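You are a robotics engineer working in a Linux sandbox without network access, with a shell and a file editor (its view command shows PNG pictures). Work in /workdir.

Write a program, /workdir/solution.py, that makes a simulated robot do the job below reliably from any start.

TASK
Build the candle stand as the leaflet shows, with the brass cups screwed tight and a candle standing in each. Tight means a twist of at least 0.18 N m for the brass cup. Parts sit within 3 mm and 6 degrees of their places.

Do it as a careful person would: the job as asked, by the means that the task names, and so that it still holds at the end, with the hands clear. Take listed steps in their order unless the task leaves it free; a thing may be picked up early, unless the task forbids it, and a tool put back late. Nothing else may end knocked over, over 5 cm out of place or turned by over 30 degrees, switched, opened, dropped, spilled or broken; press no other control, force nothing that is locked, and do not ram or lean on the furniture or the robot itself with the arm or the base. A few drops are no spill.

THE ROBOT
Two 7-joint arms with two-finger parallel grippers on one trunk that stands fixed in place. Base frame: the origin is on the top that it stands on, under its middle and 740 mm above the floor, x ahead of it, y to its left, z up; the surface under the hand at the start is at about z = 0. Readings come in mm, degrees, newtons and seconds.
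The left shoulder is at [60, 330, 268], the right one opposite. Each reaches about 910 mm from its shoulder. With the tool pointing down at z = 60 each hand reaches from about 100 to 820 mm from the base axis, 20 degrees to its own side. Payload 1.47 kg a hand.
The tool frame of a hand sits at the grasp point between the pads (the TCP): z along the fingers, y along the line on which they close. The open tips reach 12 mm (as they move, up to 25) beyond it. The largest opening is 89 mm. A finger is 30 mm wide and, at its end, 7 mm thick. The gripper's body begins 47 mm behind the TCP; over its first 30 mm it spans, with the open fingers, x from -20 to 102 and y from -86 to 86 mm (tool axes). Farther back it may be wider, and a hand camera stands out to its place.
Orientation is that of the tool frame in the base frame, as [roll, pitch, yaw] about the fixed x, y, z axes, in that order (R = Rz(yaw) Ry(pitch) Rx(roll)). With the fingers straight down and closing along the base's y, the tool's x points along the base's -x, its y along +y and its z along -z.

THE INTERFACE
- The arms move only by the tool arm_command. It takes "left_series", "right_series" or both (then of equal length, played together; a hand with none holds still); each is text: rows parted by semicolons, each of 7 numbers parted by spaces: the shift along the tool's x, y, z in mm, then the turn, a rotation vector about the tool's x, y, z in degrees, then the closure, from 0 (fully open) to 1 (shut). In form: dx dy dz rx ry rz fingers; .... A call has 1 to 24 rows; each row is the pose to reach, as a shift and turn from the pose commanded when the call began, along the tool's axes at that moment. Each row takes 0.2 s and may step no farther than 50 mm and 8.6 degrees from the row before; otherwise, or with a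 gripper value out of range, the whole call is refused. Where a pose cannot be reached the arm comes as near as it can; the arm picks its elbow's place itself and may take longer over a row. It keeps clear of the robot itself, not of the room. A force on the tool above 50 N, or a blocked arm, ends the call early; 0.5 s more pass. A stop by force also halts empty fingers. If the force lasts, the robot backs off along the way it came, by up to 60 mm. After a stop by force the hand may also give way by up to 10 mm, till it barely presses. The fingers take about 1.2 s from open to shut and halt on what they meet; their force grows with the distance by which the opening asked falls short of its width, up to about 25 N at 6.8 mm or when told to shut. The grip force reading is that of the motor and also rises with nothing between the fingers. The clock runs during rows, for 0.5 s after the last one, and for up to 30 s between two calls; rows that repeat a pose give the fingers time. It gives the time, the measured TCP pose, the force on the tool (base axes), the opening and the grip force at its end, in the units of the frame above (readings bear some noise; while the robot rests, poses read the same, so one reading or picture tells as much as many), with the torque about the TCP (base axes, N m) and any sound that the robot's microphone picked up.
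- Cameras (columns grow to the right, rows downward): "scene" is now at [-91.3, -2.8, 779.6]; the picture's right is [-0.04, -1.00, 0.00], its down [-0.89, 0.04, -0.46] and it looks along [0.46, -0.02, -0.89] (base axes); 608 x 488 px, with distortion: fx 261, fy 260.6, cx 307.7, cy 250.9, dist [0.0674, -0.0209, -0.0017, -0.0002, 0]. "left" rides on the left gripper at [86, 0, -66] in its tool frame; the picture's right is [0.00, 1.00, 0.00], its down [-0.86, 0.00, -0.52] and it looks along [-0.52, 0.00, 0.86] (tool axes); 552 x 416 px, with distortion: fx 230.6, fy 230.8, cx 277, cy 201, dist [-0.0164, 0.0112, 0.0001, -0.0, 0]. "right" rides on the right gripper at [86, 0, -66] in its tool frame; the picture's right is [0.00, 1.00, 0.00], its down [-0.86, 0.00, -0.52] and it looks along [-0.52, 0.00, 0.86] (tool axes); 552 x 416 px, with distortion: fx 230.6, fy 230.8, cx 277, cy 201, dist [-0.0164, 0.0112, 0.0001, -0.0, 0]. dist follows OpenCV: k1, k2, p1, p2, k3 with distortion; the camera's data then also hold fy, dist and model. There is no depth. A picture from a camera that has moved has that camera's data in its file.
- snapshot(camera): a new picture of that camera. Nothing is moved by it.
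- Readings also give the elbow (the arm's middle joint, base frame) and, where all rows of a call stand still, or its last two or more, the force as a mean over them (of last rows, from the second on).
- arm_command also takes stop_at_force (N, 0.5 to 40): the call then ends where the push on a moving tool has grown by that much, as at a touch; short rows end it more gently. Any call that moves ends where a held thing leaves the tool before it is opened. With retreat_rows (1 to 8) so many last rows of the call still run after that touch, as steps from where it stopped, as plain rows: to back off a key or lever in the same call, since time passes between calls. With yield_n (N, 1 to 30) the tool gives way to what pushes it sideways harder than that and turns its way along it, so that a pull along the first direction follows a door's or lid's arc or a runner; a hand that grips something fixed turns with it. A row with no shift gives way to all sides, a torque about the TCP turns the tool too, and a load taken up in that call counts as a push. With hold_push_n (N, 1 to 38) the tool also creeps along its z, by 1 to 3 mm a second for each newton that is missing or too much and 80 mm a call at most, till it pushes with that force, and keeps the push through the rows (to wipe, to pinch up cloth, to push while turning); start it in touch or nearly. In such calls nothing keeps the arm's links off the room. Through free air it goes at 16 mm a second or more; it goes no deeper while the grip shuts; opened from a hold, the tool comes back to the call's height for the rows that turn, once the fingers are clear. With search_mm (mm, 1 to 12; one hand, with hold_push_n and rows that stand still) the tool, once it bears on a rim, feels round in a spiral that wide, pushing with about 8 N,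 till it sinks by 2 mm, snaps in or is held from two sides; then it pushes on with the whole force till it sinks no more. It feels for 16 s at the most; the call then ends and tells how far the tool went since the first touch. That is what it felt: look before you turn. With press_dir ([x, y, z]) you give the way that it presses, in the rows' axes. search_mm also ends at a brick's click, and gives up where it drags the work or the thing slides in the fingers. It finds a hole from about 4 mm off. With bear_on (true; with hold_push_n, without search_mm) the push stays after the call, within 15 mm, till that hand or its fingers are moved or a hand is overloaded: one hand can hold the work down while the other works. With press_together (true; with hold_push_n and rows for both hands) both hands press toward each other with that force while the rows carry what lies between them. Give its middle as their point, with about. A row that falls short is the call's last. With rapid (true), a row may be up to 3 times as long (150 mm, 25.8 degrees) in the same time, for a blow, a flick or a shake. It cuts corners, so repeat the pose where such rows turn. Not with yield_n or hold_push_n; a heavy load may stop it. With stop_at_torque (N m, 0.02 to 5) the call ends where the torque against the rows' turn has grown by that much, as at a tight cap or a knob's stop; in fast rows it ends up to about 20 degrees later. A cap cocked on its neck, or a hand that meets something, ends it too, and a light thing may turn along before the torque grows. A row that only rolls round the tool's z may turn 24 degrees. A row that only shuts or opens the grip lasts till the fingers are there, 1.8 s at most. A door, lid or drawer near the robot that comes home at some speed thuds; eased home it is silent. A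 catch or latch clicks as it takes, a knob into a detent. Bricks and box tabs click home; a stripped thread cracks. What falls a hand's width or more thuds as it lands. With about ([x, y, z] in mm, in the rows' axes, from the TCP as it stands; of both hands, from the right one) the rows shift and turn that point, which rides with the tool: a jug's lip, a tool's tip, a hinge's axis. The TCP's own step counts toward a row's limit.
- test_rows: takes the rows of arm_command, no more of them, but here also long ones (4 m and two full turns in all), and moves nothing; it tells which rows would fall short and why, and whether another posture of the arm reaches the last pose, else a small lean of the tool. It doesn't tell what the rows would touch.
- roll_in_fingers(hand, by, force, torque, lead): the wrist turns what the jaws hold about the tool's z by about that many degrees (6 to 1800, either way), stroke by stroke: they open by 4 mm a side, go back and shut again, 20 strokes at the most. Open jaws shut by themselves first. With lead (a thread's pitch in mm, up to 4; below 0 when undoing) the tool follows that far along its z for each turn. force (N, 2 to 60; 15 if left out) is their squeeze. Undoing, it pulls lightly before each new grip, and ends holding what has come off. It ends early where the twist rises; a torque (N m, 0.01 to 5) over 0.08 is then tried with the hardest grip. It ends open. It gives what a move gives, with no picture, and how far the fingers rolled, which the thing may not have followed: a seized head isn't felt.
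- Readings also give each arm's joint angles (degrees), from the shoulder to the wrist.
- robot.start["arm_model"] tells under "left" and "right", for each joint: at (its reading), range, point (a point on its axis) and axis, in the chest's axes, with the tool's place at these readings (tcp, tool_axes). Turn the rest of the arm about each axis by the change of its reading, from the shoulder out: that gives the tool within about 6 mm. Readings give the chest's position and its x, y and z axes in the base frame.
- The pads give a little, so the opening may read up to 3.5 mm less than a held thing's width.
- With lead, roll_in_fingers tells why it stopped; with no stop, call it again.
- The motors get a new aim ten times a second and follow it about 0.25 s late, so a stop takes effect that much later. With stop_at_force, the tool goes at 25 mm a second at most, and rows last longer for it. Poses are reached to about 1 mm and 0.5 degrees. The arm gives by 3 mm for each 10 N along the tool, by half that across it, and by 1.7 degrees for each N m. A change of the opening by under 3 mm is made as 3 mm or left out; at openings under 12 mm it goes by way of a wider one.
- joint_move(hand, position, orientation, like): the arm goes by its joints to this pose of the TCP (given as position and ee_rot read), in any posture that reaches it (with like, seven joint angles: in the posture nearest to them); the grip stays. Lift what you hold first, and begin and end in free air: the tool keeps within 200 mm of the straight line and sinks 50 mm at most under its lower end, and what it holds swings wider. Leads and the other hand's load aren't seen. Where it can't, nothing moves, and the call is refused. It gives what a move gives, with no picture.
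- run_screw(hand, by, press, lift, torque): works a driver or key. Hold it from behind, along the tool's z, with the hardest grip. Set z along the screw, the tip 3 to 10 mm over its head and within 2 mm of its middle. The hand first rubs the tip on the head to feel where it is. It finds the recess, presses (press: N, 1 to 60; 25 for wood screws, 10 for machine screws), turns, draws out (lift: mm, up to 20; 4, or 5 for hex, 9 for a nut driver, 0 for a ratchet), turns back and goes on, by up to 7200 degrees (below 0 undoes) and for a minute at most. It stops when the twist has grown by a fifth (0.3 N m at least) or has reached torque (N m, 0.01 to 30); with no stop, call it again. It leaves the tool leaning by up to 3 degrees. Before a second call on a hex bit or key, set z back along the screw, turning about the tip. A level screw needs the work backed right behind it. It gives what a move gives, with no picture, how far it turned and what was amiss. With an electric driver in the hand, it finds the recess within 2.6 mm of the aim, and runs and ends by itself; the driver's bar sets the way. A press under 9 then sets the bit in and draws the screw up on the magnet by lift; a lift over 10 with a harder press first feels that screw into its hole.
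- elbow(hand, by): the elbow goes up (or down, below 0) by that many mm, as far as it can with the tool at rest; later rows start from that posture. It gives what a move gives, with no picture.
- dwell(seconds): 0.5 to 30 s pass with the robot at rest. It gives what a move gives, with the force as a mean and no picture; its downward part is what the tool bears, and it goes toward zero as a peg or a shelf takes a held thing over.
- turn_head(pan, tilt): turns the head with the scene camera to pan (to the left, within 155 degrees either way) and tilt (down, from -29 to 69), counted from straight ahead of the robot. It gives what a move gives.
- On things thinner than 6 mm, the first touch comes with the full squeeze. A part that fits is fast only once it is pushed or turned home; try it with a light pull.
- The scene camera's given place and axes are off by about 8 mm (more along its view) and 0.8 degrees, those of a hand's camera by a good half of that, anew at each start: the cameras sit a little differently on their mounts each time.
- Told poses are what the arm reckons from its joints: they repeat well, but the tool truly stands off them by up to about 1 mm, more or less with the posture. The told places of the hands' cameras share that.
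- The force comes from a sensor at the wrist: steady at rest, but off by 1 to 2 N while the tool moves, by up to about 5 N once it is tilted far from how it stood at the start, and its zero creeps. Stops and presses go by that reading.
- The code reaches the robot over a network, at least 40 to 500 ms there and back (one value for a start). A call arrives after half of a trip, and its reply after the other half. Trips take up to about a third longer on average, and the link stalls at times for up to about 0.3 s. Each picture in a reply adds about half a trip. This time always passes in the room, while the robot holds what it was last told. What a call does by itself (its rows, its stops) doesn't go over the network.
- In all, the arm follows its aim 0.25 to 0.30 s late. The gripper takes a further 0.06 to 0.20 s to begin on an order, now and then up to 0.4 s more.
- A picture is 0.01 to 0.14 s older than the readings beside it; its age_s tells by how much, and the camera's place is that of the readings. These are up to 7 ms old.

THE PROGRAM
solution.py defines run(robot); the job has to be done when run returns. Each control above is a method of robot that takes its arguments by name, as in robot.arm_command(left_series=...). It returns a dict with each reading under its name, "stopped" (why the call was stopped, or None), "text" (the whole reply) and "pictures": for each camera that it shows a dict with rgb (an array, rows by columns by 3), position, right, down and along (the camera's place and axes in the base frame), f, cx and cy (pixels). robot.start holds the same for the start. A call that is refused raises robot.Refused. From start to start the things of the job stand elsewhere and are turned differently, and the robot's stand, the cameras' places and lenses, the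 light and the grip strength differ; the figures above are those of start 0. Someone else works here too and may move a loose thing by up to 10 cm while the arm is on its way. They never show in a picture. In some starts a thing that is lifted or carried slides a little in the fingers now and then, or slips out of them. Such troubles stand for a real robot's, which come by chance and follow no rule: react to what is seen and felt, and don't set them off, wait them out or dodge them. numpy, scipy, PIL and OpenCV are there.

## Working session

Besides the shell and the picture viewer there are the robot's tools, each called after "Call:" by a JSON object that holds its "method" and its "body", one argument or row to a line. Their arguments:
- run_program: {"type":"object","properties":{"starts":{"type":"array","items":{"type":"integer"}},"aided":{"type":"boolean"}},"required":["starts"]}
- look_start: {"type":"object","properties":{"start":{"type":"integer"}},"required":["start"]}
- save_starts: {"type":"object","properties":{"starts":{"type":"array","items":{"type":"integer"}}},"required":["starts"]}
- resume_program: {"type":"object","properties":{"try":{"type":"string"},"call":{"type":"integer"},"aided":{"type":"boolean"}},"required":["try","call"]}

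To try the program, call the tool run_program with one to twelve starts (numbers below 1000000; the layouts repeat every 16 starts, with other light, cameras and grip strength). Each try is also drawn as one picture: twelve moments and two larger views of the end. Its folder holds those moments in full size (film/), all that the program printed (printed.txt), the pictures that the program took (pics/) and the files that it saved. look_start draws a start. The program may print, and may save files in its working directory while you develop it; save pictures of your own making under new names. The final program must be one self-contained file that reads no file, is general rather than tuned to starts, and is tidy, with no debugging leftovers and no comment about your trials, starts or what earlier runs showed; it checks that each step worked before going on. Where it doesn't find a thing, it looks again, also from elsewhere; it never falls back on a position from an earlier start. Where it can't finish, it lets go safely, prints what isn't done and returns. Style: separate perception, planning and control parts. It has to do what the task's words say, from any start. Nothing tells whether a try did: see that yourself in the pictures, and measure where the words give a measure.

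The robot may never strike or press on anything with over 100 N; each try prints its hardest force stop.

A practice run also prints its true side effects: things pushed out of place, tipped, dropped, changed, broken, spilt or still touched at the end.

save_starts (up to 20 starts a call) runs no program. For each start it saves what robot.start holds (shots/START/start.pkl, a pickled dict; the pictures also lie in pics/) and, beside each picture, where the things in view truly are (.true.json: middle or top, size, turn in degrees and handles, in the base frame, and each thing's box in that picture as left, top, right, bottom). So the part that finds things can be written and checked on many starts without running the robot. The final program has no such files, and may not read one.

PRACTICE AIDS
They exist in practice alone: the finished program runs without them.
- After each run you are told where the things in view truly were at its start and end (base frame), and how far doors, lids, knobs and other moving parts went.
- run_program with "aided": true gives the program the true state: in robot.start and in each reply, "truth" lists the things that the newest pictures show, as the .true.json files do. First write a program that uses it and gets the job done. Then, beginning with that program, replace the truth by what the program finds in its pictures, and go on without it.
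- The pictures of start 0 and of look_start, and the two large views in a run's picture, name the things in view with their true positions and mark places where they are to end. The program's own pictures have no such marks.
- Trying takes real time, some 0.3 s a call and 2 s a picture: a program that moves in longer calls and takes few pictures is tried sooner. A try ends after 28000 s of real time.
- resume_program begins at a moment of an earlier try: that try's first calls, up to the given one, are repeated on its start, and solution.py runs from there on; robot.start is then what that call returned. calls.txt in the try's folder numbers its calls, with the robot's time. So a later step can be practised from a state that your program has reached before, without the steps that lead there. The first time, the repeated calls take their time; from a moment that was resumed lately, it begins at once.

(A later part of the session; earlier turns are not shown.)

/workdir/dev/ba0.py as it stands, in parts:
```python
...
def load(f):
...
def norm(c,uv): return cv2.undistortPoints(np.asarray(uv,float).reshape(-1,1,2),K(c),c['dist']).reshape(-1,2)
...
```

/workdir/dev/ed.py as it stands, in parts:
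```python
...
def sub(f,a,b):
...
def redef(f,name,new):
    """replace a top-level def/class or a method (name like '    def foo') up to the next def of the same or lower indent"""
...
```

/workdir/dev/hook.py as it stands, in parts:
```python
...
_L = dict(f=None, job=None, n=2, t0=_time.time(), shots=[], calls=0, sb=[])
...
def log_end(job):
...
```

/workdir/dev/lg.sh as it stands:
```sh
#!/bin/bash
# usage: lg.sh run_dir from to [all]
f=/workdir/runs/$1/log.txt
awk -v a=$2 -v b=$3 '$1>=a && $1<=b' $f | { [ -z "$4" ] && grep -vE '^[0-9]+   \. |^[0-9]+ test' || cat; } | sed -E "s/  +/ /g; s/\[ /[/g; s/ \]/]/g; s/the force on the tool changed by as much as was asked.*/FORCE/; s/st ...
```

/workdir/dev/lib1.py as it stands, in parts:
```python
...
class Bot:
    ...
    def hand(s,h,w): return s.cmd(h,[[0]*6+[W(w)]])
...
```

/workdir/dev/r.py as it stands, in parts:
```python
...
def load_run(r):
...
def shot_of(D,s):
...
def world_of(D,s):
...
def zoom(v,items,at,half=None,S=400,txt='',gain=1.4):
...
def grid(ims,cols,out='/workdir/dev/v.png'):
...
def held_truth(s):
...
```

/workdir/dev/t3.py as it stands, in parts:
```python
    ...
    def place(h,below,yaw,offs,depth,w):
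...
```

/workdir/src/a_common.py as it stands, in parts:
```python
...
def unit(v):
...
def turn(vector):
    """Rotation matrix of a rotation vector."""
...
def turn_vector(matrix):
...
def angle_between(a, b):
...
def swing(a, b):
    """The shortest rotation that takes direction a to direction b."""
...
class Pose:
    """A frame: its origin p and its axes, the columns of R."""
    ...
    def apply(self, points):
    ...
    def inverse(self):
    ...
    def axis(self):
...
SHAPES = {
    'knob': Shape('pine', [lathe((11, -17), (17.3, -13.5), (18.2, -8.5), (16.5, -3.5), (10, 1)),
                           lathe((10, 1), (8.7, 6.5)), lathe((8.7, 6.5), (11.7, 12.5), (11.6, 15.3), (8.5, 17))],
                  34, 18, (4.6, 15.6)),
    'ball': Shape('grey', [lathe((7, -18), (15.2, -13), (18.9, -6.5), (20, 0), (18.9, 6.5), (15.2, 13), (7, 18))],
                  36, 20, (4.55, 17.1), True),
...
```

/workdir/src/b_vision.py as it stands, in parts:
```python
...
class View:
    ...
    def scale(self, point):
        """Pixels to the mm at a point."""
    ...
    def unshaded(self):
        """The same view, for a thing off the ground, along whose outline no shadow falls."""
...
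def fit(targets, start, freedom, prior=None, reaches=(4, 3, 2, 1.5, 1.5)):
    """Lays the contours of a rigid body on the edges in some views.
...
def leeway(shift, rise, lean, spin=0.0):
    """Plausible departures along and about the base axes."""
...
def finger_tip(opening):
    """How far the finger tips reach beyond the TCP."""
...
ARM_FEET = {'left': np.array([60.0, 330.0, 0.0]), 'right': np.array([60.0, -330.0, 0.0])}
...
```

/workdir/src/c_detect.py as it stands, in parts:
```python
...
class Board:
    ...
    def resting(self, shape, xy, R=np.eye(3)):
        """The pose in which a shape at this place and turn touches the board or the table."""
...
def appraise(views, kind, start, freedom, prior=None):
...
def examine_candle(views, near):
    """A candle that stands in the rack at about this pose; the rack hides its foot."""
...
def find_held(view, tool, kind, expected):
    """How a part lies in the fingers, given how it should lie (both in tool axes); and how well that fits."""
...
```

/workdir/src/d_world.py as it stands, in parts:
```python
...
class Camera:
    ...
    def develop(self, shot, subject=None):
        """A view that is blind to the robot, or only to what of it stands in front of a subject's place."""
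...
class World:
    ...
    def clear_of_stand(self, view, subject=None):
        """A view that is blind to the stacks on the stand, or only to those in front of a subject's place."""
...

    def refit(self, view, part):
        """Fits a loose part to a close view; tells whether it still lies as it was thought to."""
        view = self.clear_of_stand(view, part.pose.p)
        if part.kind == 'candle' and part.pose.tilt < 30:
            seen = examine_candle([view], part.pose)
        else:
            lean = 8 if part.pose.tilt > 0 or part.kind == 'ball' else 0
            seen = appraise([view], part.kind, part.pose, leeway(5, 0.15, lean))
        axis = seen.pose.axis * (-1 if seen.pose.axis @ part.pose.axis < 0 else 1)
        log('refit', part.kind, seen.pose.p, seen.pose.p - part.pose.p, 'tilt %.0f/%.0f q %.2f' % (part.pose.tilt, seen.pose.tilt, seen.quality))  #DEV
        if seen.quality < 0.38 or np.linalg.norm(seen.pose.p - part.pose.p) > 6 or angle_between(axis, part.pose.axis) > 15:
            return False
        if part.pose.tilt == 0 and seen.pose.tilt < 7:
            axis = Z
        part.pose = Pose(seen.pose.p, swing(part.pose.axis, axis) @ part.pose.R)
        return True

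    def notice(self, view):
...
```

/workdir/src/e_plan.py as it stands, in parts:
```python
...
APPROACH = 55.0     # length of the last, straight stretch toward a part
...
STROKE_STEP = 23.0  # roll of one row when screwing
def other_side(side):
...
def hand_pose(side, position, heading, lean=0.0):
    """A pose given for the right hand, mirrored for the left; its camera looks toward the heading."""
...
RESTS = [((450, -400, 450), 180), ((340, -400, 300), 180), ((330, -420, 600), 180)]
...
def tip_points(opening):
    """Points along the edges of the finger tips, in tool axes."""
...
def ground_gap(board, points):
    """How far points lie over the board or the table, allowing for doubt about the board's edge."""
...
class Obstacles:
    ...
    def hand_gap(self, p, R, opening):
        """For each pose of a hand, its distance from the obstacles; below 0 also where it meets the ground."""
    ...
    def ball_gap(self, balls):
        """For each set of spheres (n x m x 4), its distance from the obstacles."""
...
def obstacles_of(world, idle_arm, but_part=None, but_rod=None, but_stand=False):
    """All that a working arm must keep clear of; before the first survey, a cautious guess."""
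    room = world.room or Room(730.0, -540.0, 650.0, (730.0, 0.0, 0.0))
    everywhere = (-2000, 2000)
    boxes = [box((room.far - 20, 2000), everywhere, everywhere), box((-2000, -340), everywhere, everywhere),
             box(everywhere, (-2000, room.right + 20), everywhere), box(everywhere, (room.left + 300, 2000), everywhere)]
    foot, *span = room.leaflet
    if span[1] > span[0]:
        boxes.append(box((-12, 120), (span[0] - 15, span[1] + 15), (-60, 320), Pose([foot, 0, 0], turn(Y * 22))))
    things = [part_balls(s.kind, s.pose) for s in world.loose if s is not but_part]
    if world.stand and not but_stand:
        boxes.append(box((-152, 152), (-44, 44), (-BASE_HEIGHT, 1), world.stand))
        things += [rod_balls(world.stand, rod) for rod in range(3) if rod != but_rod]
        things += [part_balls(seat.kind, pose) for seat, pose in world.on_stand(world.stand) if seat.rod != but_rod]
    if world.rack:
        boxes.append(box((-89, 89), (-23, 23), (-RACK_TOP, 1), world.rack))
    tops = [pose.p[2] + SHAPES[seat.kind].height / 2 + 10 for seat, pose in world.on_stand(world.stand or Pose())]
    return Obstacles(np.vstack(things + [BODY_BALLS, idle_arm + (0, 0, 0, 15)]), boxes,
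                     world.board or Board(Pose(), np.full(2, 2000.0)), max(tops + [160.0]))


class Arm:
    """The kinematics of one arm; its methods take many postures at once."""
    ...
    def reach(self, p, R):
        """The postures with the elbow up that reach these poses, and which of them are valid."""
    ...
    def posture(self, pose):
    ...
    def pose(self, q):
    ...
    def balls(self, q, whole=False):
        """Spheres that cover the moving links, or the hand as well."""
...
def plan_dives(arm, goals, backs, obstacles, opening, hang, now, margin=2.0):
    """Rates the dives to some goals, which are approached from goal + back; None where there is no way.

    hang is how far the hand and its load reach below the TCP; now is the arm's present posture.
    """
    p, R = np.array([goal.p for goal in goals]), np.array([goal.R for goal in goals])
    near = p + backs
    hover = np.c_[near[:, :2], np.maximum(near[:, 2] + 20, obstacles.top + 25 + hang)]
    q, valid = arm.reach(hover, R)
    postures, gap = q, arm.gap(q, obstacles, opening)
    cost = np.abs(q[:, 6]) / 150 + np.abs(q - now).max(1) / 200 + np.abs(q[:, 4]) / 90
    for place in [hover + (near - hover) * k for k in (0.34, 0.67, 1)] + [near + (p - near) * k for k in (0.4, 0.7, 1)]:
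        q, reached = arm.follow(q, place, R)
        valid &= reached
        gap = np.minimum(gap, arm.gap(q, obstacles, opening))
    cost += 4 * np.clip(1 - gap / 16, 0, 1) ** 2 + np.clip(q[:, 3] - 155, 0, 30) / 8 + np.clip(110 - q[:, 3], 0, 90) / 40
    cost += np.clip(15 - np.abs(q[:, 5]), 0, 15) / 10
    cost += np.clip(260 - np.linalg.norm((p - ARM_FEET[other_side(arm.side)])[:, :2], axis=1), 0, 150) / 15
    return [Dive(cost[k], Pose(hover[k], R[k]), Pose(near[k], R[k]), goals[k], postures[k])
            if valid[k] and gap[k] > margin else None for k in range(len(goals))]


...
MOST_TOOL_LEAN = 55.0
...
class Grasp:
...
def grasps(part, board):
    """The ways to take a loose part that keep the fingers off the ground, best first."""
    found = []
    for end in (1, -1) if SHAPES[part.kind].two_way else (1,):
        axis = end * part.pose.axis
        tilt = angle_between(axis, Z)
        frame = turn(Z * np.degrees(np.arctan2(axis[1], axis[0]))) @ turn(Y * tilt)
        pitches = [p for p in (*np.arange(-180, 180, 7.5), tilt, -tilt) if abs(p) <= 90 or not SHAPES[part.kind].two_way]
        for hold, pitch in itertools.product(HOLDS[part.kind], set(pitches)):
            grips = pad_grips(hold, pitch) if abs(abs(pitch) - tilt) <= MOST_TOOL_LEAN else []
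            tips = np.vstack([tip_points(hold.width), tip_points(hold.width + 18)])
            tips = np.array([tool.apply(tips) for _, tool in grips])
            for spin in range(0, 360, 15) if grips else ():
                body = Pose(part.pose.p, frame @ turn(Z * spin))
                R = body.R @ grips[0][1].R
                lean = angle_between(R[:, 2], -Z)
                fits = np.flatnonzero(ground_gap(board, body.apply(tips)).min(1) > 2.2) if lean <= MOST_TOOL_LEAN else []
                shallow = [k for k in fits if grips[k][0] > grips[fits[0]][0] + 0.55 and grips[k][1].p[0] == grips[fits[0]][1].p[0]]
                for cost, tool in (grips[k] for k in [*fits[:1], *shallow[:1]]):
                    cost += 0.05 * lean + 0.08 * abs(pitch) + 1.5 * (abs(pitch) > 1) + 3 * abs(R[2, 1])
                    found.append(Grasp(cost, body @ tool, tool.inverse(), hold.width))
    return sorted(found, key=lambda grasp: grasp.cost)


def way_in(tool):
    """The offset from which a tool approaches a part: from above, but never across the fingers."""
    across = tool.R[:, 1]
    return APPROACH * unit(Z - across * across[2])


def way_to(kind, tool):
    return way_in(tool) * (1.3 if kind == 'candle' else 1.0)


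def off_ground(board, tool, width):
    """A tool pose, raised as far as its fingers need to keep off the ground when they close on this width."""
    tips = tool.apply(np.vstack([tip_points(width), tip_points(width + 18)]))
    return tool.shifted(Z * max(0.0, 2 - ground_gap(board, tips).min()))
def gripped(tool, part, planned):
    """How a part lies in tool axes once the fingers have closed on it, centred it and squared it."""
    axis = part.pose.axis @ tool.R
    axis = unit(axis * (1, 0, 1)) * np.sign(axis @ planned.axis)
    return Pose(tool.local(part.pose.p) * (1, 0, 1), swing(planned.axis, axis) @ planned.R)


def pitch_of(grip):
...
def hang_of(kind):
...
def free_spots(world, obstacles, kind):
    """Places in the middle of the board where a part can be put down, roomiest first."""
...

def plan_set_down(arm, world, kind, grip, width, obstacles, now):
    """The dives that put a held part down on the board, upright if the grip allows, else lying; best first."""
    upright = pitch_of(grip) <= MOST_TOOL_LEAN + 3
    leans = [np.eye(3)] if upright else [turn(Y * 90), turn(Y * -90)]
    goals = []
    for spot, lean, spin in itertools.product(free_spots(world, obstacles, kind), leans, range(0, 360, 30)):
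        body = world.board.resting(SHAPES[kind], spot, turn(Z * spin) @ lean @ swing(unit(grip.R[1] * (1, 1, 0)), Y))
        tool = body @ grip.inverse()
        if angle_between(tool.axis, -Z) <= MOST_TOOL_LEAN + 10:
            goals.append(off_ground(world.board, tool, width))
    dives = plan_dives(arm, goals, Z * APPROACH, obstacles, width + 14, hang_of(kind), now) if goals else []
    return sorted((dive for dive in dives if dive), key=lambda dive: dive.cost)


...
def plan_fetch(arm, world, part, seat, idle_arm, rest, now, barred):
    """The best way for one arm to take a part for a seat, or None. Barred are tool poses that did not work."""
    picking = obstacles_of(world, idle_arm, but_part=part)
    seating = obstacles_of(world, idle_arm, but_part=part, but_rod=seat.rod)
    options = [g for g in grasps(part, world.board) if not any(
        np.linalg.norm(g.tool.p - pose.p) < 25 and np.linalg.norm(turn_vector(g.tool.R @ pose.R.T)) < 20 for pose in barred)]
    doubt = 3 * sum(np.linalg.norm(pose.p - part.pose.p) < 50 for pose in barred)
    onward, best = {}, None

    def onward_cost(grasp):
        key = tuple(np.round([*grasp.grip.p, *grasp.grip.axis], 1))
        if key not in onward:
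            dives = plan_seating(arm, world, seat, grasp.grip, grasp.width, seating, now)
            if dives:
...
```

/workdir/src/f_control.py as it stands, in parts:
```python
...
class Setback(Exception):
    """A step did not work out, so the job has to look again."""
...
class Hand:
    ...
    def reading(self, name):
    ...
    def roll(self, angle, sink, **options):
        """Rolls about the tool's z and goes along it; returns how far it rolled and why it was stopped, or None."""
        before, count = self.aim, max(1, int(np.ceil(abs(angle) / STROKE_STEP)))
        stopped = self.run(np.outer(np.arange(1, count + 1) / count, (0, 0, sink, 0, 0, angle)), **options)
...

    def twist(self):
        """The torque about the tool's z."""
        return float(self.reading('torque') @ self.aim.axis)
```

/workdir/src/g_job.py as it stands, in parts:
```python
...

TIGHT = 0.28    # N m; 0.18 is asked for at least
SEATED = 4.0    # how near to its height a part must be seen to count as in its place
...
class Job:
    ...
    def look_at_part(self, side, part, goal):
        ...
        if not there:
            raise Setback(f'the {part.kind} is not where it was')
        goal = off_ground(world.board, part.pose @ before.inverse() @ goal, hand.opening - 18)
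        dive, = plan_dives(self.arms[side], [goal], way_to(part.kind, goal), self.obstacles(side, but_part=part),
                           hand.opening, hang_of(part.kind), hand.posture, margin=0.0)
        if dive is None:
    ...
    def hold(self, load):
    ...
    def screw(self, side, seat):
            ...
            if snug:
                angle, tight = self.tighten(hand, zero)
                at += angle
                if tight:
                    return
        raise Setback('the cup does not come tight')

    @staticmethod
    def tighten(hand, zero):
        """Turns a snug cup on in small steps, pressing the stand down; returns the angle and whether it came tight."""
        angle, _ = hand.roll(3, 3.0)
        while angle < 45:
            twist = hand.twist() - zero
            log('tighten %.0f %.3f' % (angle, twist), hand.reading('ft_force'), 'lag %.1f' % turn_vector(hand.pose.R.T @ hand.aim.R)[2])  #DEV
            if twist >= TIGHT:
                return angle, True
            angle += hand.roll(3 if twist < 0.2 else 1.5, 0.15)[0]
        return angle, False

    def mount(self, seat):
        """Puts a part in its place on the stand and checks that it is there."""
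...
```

View /workdir/runs/011_start9/film.png

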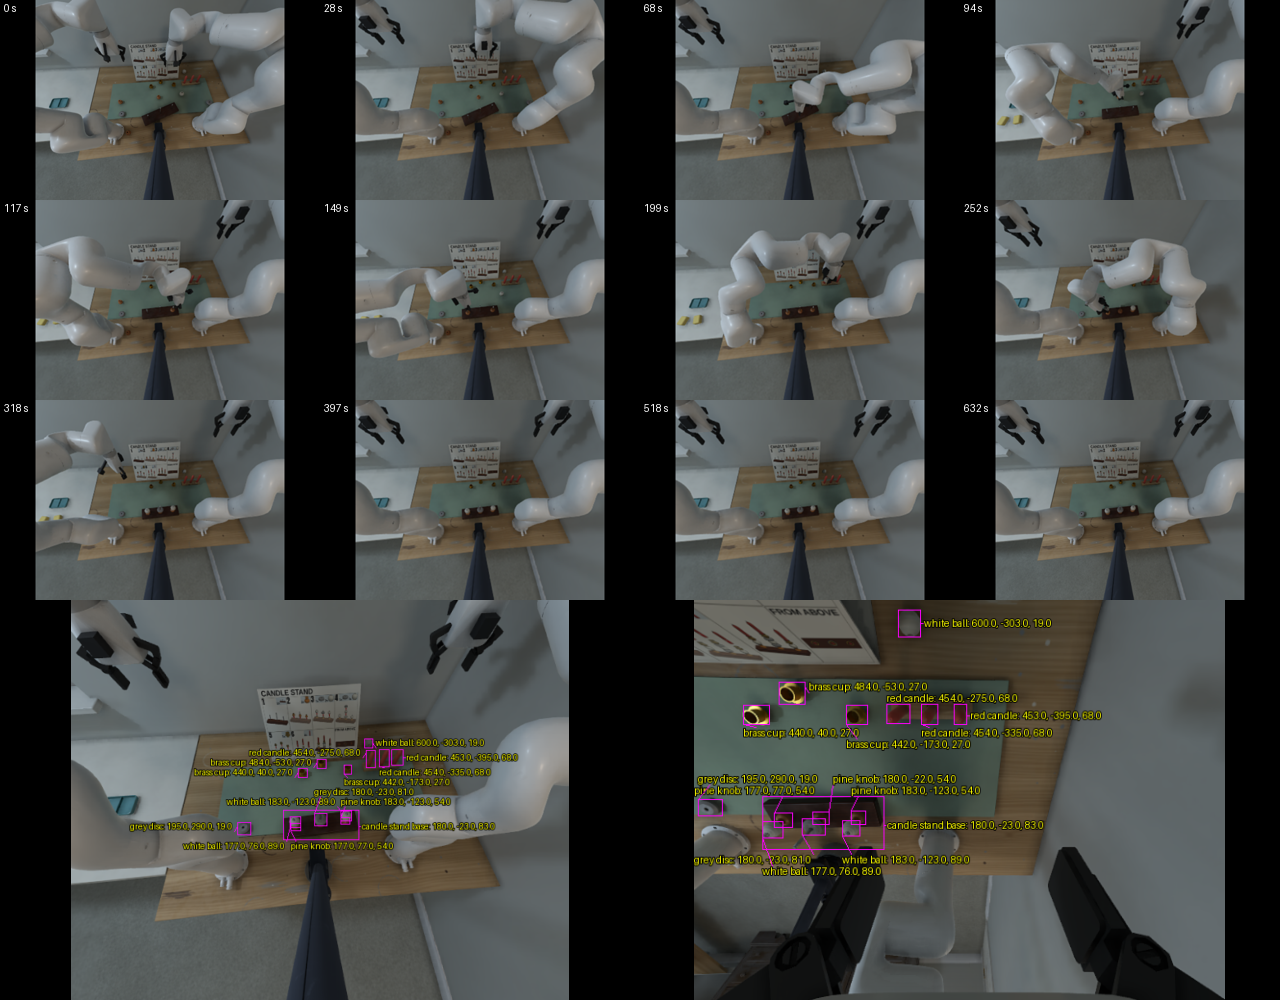

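```bash
cd /workdir/dev; cat > p2.py <<'E'
from r import *
D=load_run('011_start9'); s=D['shots'][-1]; w=world_of(D,s)
print(w.room, w.board.pose.p,w.board.half,w.rack.p)
start=pickle.load(open('/workdir/shots/9/start.pkl','rb'))
arms={s:Arm(s,start) for s in ('left','right')}
part,=[p for p in w.loose if p.kind=='ball']; print(part.pose.p,part.pose.axis)
G=grasps(part,w.board); print(len(G))
for side,arm in arms.items():
    o=other_side(side); idle=arms[o].balls(arms[o].posture(hand_pose(o,*RESTS[0]))[None],whole=True)[0]
    ob=obstacles_of(w,idle,but_part=part)
    now=arm.posture(hand_pose(side,*RESTS[0]))
    dv=plan_dives(arm,[g.tool for g in G],np.array([way_to('ball',g.tool) for g in G]),ob,58,45,now)
    print(side,sum(d is not None for d in dv))
    for g,d in list(zip(G,dv))[:14]:
        q,v=arm.reach(g.tool.p[None],g.tool.R[None])
        print('  %.1f pitch %.0f'%(g.cost,pitch_of(g.grip)),g.tool.axis.round(2),g.tool.R[:,0].round(2),v,q.round(),ob.hand_gap(g.tool.p[None],g.tool.R[None],58).round(),ob.ball_gap(arm.balls(q)).round(),d and round(d.cost,1))
E
python3 p2.py
```

```text
Room(far=np.float32(732.0), right=np.float64(-640.0), left=np.float64(536.0), leaflet=(np.float64(532.0), np.float64(-236.0), np.float64(188.0))) [335.75 -44.4    9.  ] [449.33 175.79] [ 453.3  -334.88   29.  ]
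[ 599.49 -303.95   17.85] [-0.98  0.03  0.2 ]
108
left 0
  7.0 pitch 30 [ 0.75 -0.03 -0.66] [-0.66  0.02 -0.75] [False] [[ 58.  81.  -0.  34. -55.  49. -92.]] [-1.] [-24.] None
  7.0 pitch 30 [ 0.75 -0.03 -0.66] [ 0.66 -0.02  0.75] [False] [[ 59.  96.  -0.   8. -49.  56.  78.]] [-24.] [-24.] None
  7.1 pitch 38 [ 0.66 -0.02 -0.75] [-0.75  0.03 -0.66] [False] [[  57.   83.    0.   28.  -42.   52. -103.]] [-1.] [-11.] None
  7.1 pitch 38 [ 0.66 -0.02 -0.75] [ 0.75 -0.03  0.66] [False] [[ 57.  82.   0.  30. -42.  51.  77.]] [-23.] [-11.] None
  7.2 pitch 45 [ 0.55 -0.02 -0.83] [-0.83  0.03 -0.55] [False] [[  55.   66.   -0.   56.  -36.   43. -104.]] [-23.] [4.] None
  7.2 pitch 45 [ 0.55 -0.02 -0.83] [ 0.83 -0.03  0.55] [False] [[ 55.  66.  -0.  56. -37.  41.  77.]] [-23.] [3.] None
  7.4 pitch 52 [ 0.44 -0.02 -0.9 ] [-0.9   0.03 -0.44] [False] [[  56.   99.   -0.   -8.  -20.   73. -124.]] [-23.] [-4.] None
  7.4 pitch 52 [ 0.44 -0.02 -0.9 ] [ 0.9  -0.03  0.44] [False] [[ 56.  99.  -0.  -7. -20.  73.  56.]] [-23.] [-3.] None
  7.5 pitch 60 [ 0.32 -0.01 -0.95] [-0.95  0.03 -0.32] [False] [[  54.   99.   -0.   -9.  -13.   78. -128.]] [-23.] [4.] None
  7.5 pitch 60 [ 0.32 -0.01 -0.95] [ 0.95 -0.03  0.32] [False] [[ 54.  98.  -0.  -9. -13.  78.  52.]] [-23.] [4.] None
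  7.7 pitch 75 [ 0.06 -0.   -1.  ] [ 1.   -0.03  0.06] [False] [[ 50.  99.  -0. -11.  -3.  82.  48.]] [-22.] [14.] None
  7.7 pitch 75 [ 0.06 -0.   -1.  ] [-1.    0.03 -0.06] [False] [[  50.   99.   -0.  -11.   -3.   82. -132.]] [-22.] [14.] None
  7.7 pitch 68 [ 0.19 -0.01 -0.98] [ 0.98 -0.03  0.19] [False] [[ 52.  98.  -0. -10.  -8.  84.  50.]] [-23.] [11.] None
  7.7 pitch 68 [ 0.19 -0.01 -0.98] [-0.98  0.03 -0.19] [False] [[  52.   98.   -0.  -10.   -8.   84. -130.]] [-23.] [11.] None
right 0
  7.0 pitch 30 [ 0.75 -0.03 -0.66] [-0.66  0.02 -0.75] [False] [[  7.  35.   0. 144.   9. -48. 180.]] [-1.] [-21.] None
  7.0 pitch 30 [ 0.75 -0.03 -0.66] [ 0.66 -0.02  0.75] [ True] [[  7.  35.  -0. 144.   9. -48.  -0.]] [-24.] [-21.] None
  7.1 pitch 38 [ 0.66 -0.02 -0.75] [-0.75  0.03 -0.66] [False] [[  7.  30.   0. 143.  10. -34. 178.]] [-1.] [-4.] None
  7.1 pitch 38 [ 0.66 -0.02 -0.75] [ 0.75 -0.03  0.66] [ True] [[  7.  30.  -0. 143.  10. -34.  -2.]] [-23.] [-4.] None
  7.2 pitch 45 [ 0.55 -0.02 -0.83] [-0.83  0.03 -0.55] [False] [[  7.  26.  -0. 140.  15. -20. 173.]] [-23.] [17.] None
  7.2 pitch 45 [ 0.55 -0.02 -0.83] [ 0.83 -0.03  0.55] [ True] [[  7.  26.  -0. 140.  15. -20.  -7.]] [-23.] [17.] None
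  7.4 pitch 52 [ 0.44 -0.02 -0.9 ] [-0.9   0.03 -0.44] [ True] [[  -5.   25.    0.  130.  -60.   -1. -123.]] [-23.] [40.] None
  7.4 pitch 52 [ 0.44 -0.02 -0.9 ] [ 0.9  -0.03  0.44] [ True] [[ -5.  25.  -0. 130. -60.  -1.  57.]] [-23.] [40.] None
  7.5 pitch 60 [ 0.32 -0.01 -0.95] [-0.95  0.03 -0.32] [False] [[   2.   24.   -0.  130.  -10.    8. -167.]] [-23.] [29.] None
  7.5 pitch 60 [ 0.32 -0.01 -0.95] [ 0.95 -0.03  0.32] [ True] [[  2.  24.   0. 130. -10.   8.  13.]] [-23.] [29.] None
  7.7 pitch 75 [ 0.06 -0.   -1.  ] [ 1.   -0.03  0.06] [ True] [[  3.  28.   0. 116.  -1.  32.   5.]] [-22.] [6.] None
  7.7 pitch 75 [ 0.06 -0.   -1.  ] [-1.    0.03 -0.06] [False] [[   3.   28.    0.  116.   -1.   32. -175.]] [-22.] [6.] None
  7.7 pitch 68 [ 0.19 -0.01 -0.98] [ 0.98 -0.03  0.19] [ True] [[  3.  25.  -0. 124.  -3.  20.   7.]] [-23.] [16.] None
  7.7 pitch 68 [ 0.19 -0.01 -0.98] [-0.98  0.03 -0.19] [False] [[   3.   25.    0.  124.   -3.   20. -173.]] [-23.] [16.] None
```

```bash
cd /workdir; W=170 dev/lg.sh 011_start11 300 420 | grep -vE "track|rod-check|best q|off " | head -50; echo; W=170 dev/lg.sh 011_start12 159 235 | grep -vE "track|rod-check|best q|off " | head -24
```

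```text
300 pic 50 r base[324, -166, 83] y78 T0 disc[323, -165, 81] y8 T0 knob[324, -166, 54] y-56 T0
300 SEATED disc on the middle rod 0.9
300 FETCH ball [177.2 -340.9 19.] tilt 54 right cost 24.7 lean 32 pitch 82 [4. 0. 17.7] False
305 pic 51 r base[324, -166, 83] y78 T0 ball[176, -340, 19] y138 T100
305 refit ball [176.9 -342.3 19.] [-0.3 -1.4 0.] tilt 54/54 q 0.82
308 pic 52 r base[324, -166, 83] y78 T0 ball[176, -340, 19] y138 T100
308 refit ball [178.1 -341.1 19.] [1.1 1.2 0.] tilt 54/77 q 0.63
308 SETBACK the ball is not where it was
312 pic 53 r base[324, -166, 83] y78 T0 ball[176, -340, 19] y138 T100
312 noticed ball [178.3 -342.2 20.6] tilt 59 q 0.70
312 FETCH ball [178.3 -342.2 20.6] tilt 59 right cost 22.1 lean 38 pitch 82 [-0. 0. 12.7] False
317 pic 54 r base[324, -166, 83] y78 T0 ball[176, -340, 19] y138 T100
317 refit ball [176.6 -342. 20.6] [-1.7 0.1 -0.] tilt 59/59 q 0.88
320 pic 55 r base[324, -166, 83] y78 T0 ball[176, -340, 19] y138 T100
320 refit ball [179.4 -341.8 20.6] [2.7 0.2 0.] tilt 59/83 q 0.59
320 SETBACK the ball is not where it was
323 pic 56 r base[324, -166, 83] y78 T0 ball[176, -340, 19] y138 T100
323 noticed ball [177.2 -342.2 20.6] tilt 57 q 0.77
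323 FETCH ball [177.2 -342.2 20.6] tilt 57 right cost 22.7 lean 25 pitch 82 [0. 0. 12.7] False
328 pic 57 r base[324, -166, 83] y78 T0 ball[176, -340, 19] y138 T100
328 refit ball [178. -342.3 20.6] [0.8 -0.1 0.] tilt 57/57 q 0.76
331 pic 58 r base[324, -166, 83] y78 T0 ball[176, -340, 19] y138 T100
331 refit ball [179.6 -342.2 20.6] [1.6 0. -0.1] tilt 57/57 q 0.70
340 pic 59 r base[324, -166, 83] y78 T0 ball[176, -341, 217] y139 T103
340 held ball [-2. 0.2 15.1] [-2. 0.2 2.9] pitch 82.5/93.9 q 0.65 at [176.1 -341.7 217.2] w 38.9 38.9
361 FETCH ball [308. 114.1 29.] tilt 90 right cost 9.9 lean 38 pitch 52 [-0. 0. 15.2] True
368 pic 60 r base[324, -166, 83] y78 T0 ball[312, 118, 28] y-141 T100
368 refit ball [310.9 118.5 29.] [2.9 4.4 0.] tilt 90/90 q 0.96
371 pic 61 r base[324, -166, 83] y78 T0 ball[312, 118, 28] y-141 T100
371 refit ball [311. 119.3 29.] [0.1 0.9 0.] tilt 90/90 q 0.87
384 pic 62 r base[324, -166, 83] y78 T0 disc[323, -165, 81] y8 T0 knob[324, -166, 54] y-56 T0 ball[325, -166, 221] y159 T169
384 held ball [-0.5 0.3 15.5] [0.1 0.3 0.] pitch 52.5/52.5 q 0.52 at [325.6 -166.5 220.9] w 39.6 39.6
386 pic 63 r base[324, -166, 83] y78 T0 disc[323, -165, 81] y8 T0 knob[324, -166, 54] y-56 T0 ball[324, -167, 199] y159 T169
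386 held ball [0.1 0.7 15.5] [0.5 0.3 0.] pitch 52.5/52.5 q 0.69 at [324.6 -166.7 199.] w 39.6 39.6
390 caught at -0.8
394 caught at -0.6
397 engage -0.4
400 pic 64 r base[324, -166, 83] y78 T0 disc[323, -165, 81] y8 T0 knob[324, -166, 54] y-56 T0 ball[324, -166, 200] y159 T172
400 held ball [-1.1 1.2 15.5] [-1.2 0.5 -0.] pitch 52.5/52.5 q 0.68 at [324.2 -166.6 199.8] w 39.6 39.6
404 caught at -1.3
407 caught at -1.3
411 engage -0.5
413 pic 65 r base[324, -166, 83] y78 T0 disc[324, -166, 81] y8 T0 knob[324, -166, 54] y-56 T0 ball[324, -166, 199] y159 T173
413 held ball [-0.9 0.8 15.4] [0.2 -0.3 -0.1] pitch 52.5/52.5 q 0.67 at [324.8 -166.1 199.4] w 39.6 39.6
418 engage 5.1
418 pic 66 r base[324, -166, 83] y78 T0 disc[323, -166, 81] y8 T0 knob[324, -166, 54] y-56 T0 ball[324, -165, 169] y159 T173
418 held ball [-1. 0.8 15.3] [-0.1 -0. -0.1] pitch 52.5/52.5 q 0.73 at [325.1 -165.2 169.1] w 39.6 39.6
420 lower: rest 48.3 of 63.2 True

159 REFUSED it found no way there; nothing moved [80.3 9.1 -0. 105.6 -0. 65.3 35.4]
159 REFUSED it found no way there; nothing moved [76.7 5.7 0. 107.6 -0. 66.7 16.7]
159 SETBACK the right hand cannot get at the knob that way
159 FETCH knob [146.7 180.4 17.2] tilt 0 left cost 10.0 lean 15 pitch 15 [7.8 0. 10.9] True
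167 pic 29 l base[268, 49, 83] y70 T0 knob[146, 181, 17] y121 T0
167 refit knob [146.1 181.4 17.2] [-0.6 1. -0.] tilt 0/0 q 0.82
167 SETBACK something is in the way of the knob
167 FETCH knob [146.1 181.4 17.2] tilt 0 left cost 10.0 lean 23 pitch 23 [4.7 0. 12.3] True
170 pic 30 l base[268, 49, 83] y70 T0 knob[146, 181, 17] y121 T0
170 refit knob [146. 181.2 17.2] [-0.1 -0.2 -0.] tilt 0/0 q 0.68
173 pic 31 l base[268, 49, 83] y70 T0 knob[146, 181, 17] y121 T0
173 refit knob [146.1 181. 17.2] [0. -0.2 -0.] tilt 0/0 q 0.37
173 SETBACK the knob is not where it was
176 pic 32 l base[268, 49, 83] y70 T0 knob[146, 181, 17] y121 T0
184 pic 33 r base[268, 49, 83] y70 T0
187 pic 34 r base[268, 49, 83] y70 T0
190 pic 35 r base[268, 49, 83] y70 T0
193 pic 36 r base[268, 49, 83] y70 T0 ball[406, -222, 27] y70 T0
196 pic 37 r base[268, 49, 83] y70 T0 ball[406, -222, 27] y70 T0
202 pic 38 r base[268, 49, 83] y70 T0 ball[406, -222, 27] y70 T0
207 pic 39 l base[268, 49, 83] y70 T0
209 pic 40 l base[268, 49, 83] y70 T0
212 pic 41 l base[268, 49, 83] y70 T0
216 pic 42 l base[268, 49, 83] y70 T0
```

```bash
cd /workdir/dev; cat > h4.py <<'E'
from r import *
import r
r.VERB=False
ims=[]
for a in sys.argv[1:]:
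    run,ns=a.split(':'); D=load_run(run)
    for n in map(int,ns.split(',')):
        s=D['by'][n]; tool=Pose(*s['tool'])
        if s['load']:
            v=D['cam'][s['side']].develop(shot_of(D,s),tool.p)
            kind,p,R=s['load']; g=Pose(p,R)
            f,q=find_held(v,tool,kind,g)
            ims.append(zoom(v,[(SHAPES[kind],tool@g),(SHAPES[kind],tool@f)],tool.apply(p),half=(60 if kind=='candle' else 34)*v.scale(tool.apply(p)),txt='%d %.0f/%.0f q%.2f %s'%(n,pitch_of(g),pitch_of(f),q,held_truth(s)),gain=1.2))
        else:
            w=world_of(D,s); part=min(w.loose,key=lambda l:np.linalg.norm(l.pose.p-tool.p-tool.axis*30))
            at=part.pose.p; v=w.clear_of_stand(D['cam'][s['side']].develop(shot_of(D,s),at),at); old=part.pose
            r.VERB=True; ok=w.refit(v,part); r.VERB=False
            ims.append(zoom(v,[(SHAPES[part.kind],old),(SHAPES[part.kind],part.pose)],at,half=70*v.scale(at),txt='%d %s'%(n,ok),gain=1.2))
grid(ims,3)
E
python3 h4.py 011_start11:51,52,60,61,62,65 011_start12:29,30,31
```

```text
refit ball [ 176.92 -342.29   18.99] [-0.29 -1.38  0.03] tilt 54/54 q 0.82
refit ball [ 178.05 -341.07   19.03] [1.14 1.22 0.04] tilt 54/77 q 0.63
refit ball [310.91 118.5   28.98] [2.88 4.38 0.  ] tilt 90/90 q 0.96
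refit ball [310.99 119.35  29.  ] [0.08 0.85 0.02] tilt 90/90 q 0.87
refit knob [146.14 181.41  17.2 ] [-0.58  0.96 -0.01] tilt 0/0 q 0.82
refit knob [146.02 181.21  17.19] [-0.13 -0.2  -0.01] tilt 0/0 q 0.68
refit knob [146.06 181.02  17.16] [ 0.05 -0.19 -0.03] tilt 0/0 q 0.37
```

View /workdir/dev/v.png

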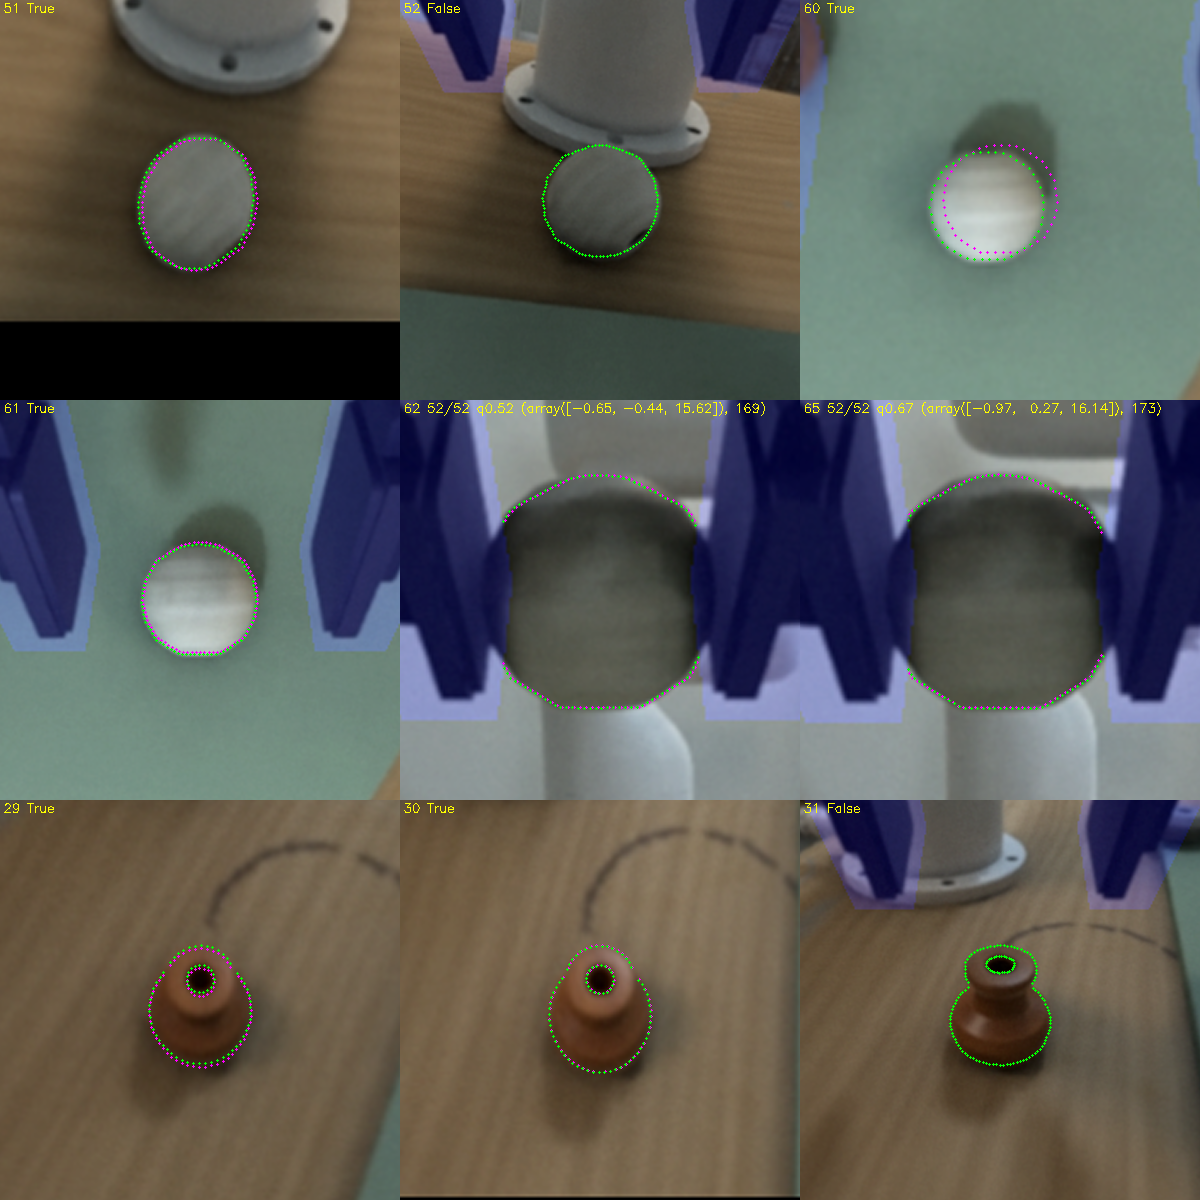

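```bash
cd /workdir/dev; cat >> hook.py <<'E'
class _Abort(Exception): pass
_log0, _run0 = log, run
def log(*a):
    _log0(*a)
    if _L['job'] and (len(_L['sb']) > 9 or _L['job'].link.readings['clock'] > 1300 or sum('tight' in s for s in _L['sb']) > 1): raise _Abort()
def run(robot):
    try: _run0(robot)
    except _Abort:
        print('ABORTED'); log_end(_L['job'])
E
python3 - <<'E'
from ed import *
sub('f',"before, count = self.aim, max(1, int(np.ceil(abs(angle) / STROKE_STEP)))",
 "before, count = self.aim, int(np.ceil(max(1, abs(angle) / STROKE_STEP, min(abs(angle) / 8, abs(sink) * 4))))")
sub('f','''        """The torque about the tool's z."""
        return float(self.reading('torque') @ self.aim.axis)''','''        """The torque with which the hand turns something about the tool's z."""
        return -float(self.reading('torque') @ self.aim.axis)''')
sub('g',"TIGHT = 0.28    # N m; 0.18 is asked for at least","TIGHT = 0.23    # N m, the least twist that is taken as tight; the task asks for 0.18\nFIRM = 0.30     # N m, the twist that is aimed for")
sub('g','''                angle, tight = self.tighten(hand, zero)
                at += angle
                if tight:
                    return
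''','''                angle, twist = self.tighten(hand, zero)
                at += angle
                if twist >= TIGHT:
                    return
''')
redef('g','    def tighten','''
    def tighten(hand, zero):
        """Turns a snug cup on in small steps, pressing the stand down; returns the angle and the greatest twist."""
        angle, most = hand.roll(2, 4.0)[0], 0.0
        while True:
            twist = hand.twist() - zero
            log('tighten %.0f %.3f' % (angle, twist), hand.reading('ft_force'), 'lag %.1f' % turn_vector(hand.pose.R.T @ hand.aim.R)[2])  #DEV
            if twist >= FIRM or TIGHT <= most >= twist or angle > 42:
                return angle, max(most, twist)
            most = max(most, twist)
            angle += hand.roll(3 if twist < 0.2 else 2, 0.15)[0]
''')
sub('g','TIGHT <= most >= twist','most >= max(TIGHT, twist)')
# refit
redef('d','    def refit','''
    def refit(self, view, part):
        """Fits a loose part to a close view; tells whether it still lies where it was thought to."""
        view = self.clear_of_stand(view, part.pose.p)
        if part.kind == 'candle' and part.pose.tilt < 30:
            seen = examine_candle([view], part.pose)
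        else:
            lean = 8 if part.pose.tilt > 0 or part.kind == 'ball' else 0
            seen = appraise([view], part.kind, part.pose, leeway(5, 0.15, lean))
        edges = fit([(view.unshaded(), SHAPES[part.kind])], seen.pose, leeway(0.1, 0, 0), reaches=(1.5,))[1]
        log('refit', part.kind, seen.pose.p, seen.pose.p - part.pose.p, 'tilt %.0f/%.0f e %.2f q %.2f' % (part.pose.tilt, seen.pose.tilt, edges, seen.quality))  #DEV
        if (seen.quality < 0.4 and edges < 0.7) or np.linalg.norm(seen.pose.p - part.pose.p) > 6:
            return False
        axis = Z if part.pose.tilt == 0 and seen.pose.tilt < 7 else seen.pose.axis * np.sign(seen.pose.axis @ part.pose.axis)
        part.pose = Pose(seen.pose.p, swing(part.pose.axis, axis) @ part.pose.R)
        return True
''')
sub('g','''            raise Setback(f'the {part.kind} is not where it was')
''','''            raise Setback(f'the {part.kind} is not where it was')
        if angle_between(part.pose.axis, before.axis) > 15:
            raise Setback(f'the {part.kind} does not lie as it seemed to')
''')
sub('e',"np.clip(260 - np.linalg.norm((p - ARM_FEET[other_side(arm.side)])[:, :2], axis=1), 0, 150) / 15","np.clip(240 - np.linalg.norm((p - ARM_FEET[other_side(arm.side)])[:, :2], axis=1), 0, 100) / 6")
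sub('e',"doubt = 3 * sum","doubt = 5 * sum")
sub('e',"(span[0] - 15, span[1] + 15)","(span[0] - 10, span[1] + 10)")
# end-on grasps
sub('e','''                    found.append(Grasp(cost, body @ tool, tool.inverse(), hold.width))
    return sorted(found, key=lambda grasp: grasp.cost)
''','''                    found.append(Grasp(cost, body @ tool, tool.inverse(), hold.width))
    return sorted(found + end_grasps(part, board), key=lambda grasp: grasp.cost)


def end_grasps(part, board):
    """The ways to take a lying part by its two ends, which serve only to move it to a better place."""
    height, found = SHAPES[part.kind].height, []
    if part.kind == 'candle' or abs(part.pose.tilt - 90) > 35:
        return []
    for spin, end in itertools.product(range(0, 360, 15), (1, -1)):
        R = turn(Z * spin) @ np.column_stack([Y * end, Z * end, X])
        tool = Pose(R[:, 2] * (9 - finger_tip(height)), R)
        lean = angle_between((part.pose @ tool).axis, -Z)
        if lean < 40 and ground_gap(board, (part.pose @ tool).apply(tip_points(height + 18))).min() > 2:
            found.append(Grasp(9 + 0.05 * lean, part.pose @ tool, tool.inverse(), height))
    return found
''')
sub('e','''    axis = unit(axis * (1, 0, 1)) * np.sign(axis @ planned.axis)
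''','''    axis = planned.axis if abs(planned.axis[1]) > 0.5 else unit(axis * (1, 0, 1)) * np.sign(axis @ planned.axis)
''')
redef('e','def plan_set_down','''
RESTING_TILTS = {'ball': (0, 39, 60, 80)}   # it has facets; other parts stand or lie


def plan_set_down(arm, world, kind, grip, width, obstacles, now):
    """The dives that put a held part down on the board, as nearly upright as the grip allows; best first."""
    shape, spots = SHAPES[kind], free_spots(world, obstacles, kind)
    for tilt in RESTING_TILTS.get(kind, (0, 90)):
        attitudes = [turn(Y * tilt) @ turn(Z * roll) for roll in range(0, 360, 5)]
        attitude = min(attitudes, key=lambda R: (R @ grip.inverse().axis)[2])
        if angle_between(attitude @ grip.inverse().axis, -Z) > MOST_TOOL_LEAN + 3 or not spots:
            continue
        goals = [off_ground(world.board, world.board.resting(shape, spot, turn(Z * spin) @ attitude) @ grip.inverse(), width)
                 for spot in spots for spin in range(0, 360, 30)]
        dives = [dive for dive in plan_dives(arm, goals, Z * APPROACH, obstacles, width + 14, hang_of(kind), now) if dive]
        if dives:
            return sorted(dives, key=lambda dive: dive.cost)
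    return []
''')
E
sed -n 60,135p ../src/c_detect.py; sed -n 285,316p ../src/c_detect.py
```

```text
    """The cells of the ground plan where a score peaks, best first."""
    found = []
    cells = np.argwhere((score >= cv2.dilate(score, np.ones((3, 3)))) & (score > least))
    for i, j in sorted(cells, key=lambda c: -score[c[0], c[1]]):
        if all(np.linalg.norm(GRID[i, j] - GRID[other]) > apart for other in found):
            found.append((i, j))
    return found


def blob_score(view, paint):
    """For each cell of the ground plan, how much it shows a patch of this paint about as large as a bead."""
    cover, seen = top_view(view, view.paint[paint], 22.0)
    core, ring = annulus(0, 17), annulus(32, 42)
    around = cv2.filter2D(cover, -1, ring) / (cv2.filter2D(seen, -1, ring) + 0.05)
    return cv2.filter2D(cover, -1, core) - around


def upright_candles(views):
    """Places on the ground plan where a candle stands in the rack."""
    layers = [fused_top_view(views, ['red'], z) for z in (40.0, 60.0, 80.0, 100.0, 116.0)]
    shares = [cover / np.maximum(seen, 1) for cover, seen in layers]
    score = cv2.GaussianBlur(np.prod(shares, axis=0) ** 0.2, (0, 0), 1.3)
    return [GRID[cell] for cell in peaks(score, 0.4, 35)]


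@dataclass
class Board:
    """The work board: its middle and its half sizes."""
    pose: Pose
    half: np.ndarray

    def inside(self, xy):
        """How far within the board's edge these places lie; below 0 outside."""
        local = (np.asarray(xy)[..., :2] - self.pose.p[:2]) @ self.pose.R[:2, :2]
        return (self.half - np.abs(local)).min(-1)

    def ground(self, xy):
        return BOARD_TOP * (self.inside(xy) > 0)

    def resting(self, shape, xy, R=np.eye(3)):
        """The pose in which a shape at this place and turn touches the board or the table."""
        points = shape.cloud @ R.T
        return Pose([xy[0], xy[1], np.max(self.ground(points[:, :2] + xy[:2]) - points[:, 2])], R)


def largest_patch(mask):
    count, labels, stats, _ = cv2.connectedComponentsWithStats(mask.astype(np.uint8))
    if count < 2:
        return np.zeros((0, 2), np.float32)
    return GRID[labels == 1 + stats[1:, cv2.CC_STAT_AREA].argmax()].astype(np.float32)


def rectangle(points, z):
    """The smallest rectangle round some places: its frame, with x along the long side, and its half sizes."""
    centre, size, angle = cv2.minAreaRect(points)
    return Pose([*centre, z], turn(Z * (angle + 90 * (size[1] > size[0])))), np.sort(size)[::-1] / 2 + CELL / 3


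def find_board(views):
    cover, seen = fused_top_view(views, ['board'], BOARD_TOP)
    green = cv2.morphologyEx((cover > 0.35 * seen + 0.2).astype(np.uint8), cv2.MORPH_OPEN, np.ones((3, 3)))
    patch = largest_patch(green)
    return Board(*rectangle(patch, BOARD_TOP)) if len(patch) > 2000 else None


@dataclass
class Room:
    """What stands round the table: walls at its far and right edges, and the leaflet leaning back."""
    far: float
    right: float
    left: float
    leaflet: tuple      # x of its front foot, and the y that it spans


def find_room(views, board):
    """Takes whatever does not look like the table or the board for a wall or the leaflet."""


def examine_candle(views, near):
    """A candle that stands in the rack at about this pose; the rack hides its foot."""
    rack = block((-30, 30), (-30, 30), (BOARD_TOP, RACK_TOP + 4)) + near.p * (1, 1, 0)
    return appraise([view.without([rack]) for view in views], 'candle', near, leeway(5, 0.3, 0))


def standing_candles(views):
    height = RACK_TOP - RACK_DEPTH + SHAPES['candle'].height / 2
    return [examine_candle(views, Pose([*xy, height])) for xy in upright_candles(views)]


def lying_candles(views, board):
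    shape = SHAPES['candle']
    cover, seen = fused_top_view(views, ['red'], BOARD_TOP + shape.radius)
    count, labels = cv2.connectedComponents((cover > 0.4 * seen + 0.1).astype(np.uint8))
    found = []
    for patch in (GRID[labels == k].astype(np.float32) for k in range(1, count)):
        if len(patch) > 60:
            frame, _ = rectangle(patch, 0.0)
            starts = [board.resting(shape, frame.p, swing(Z, end * frame.R[:, 0])) for end in (1, -1)]
            fits = [appraise(views, 'candle', start, leeway(10, 2, 5, 10)) for start in starts]
            found.append(max(fits, key=lambda s: s.quality))
    return [s for s in found if s.quality > 0.45]


def find_held(view, tool, kind, expected):
    """How a part lies in the fingers, given how it should lie (both in tool axes); and how well that fits."""
    view = view.unshaded()
    shape, (x, y, z), still = SHAPES[kind], tool.R.T, np.zeros(3)
    start, roll = tool @ expected, 2 if kind == 'ball' else 0.5
```

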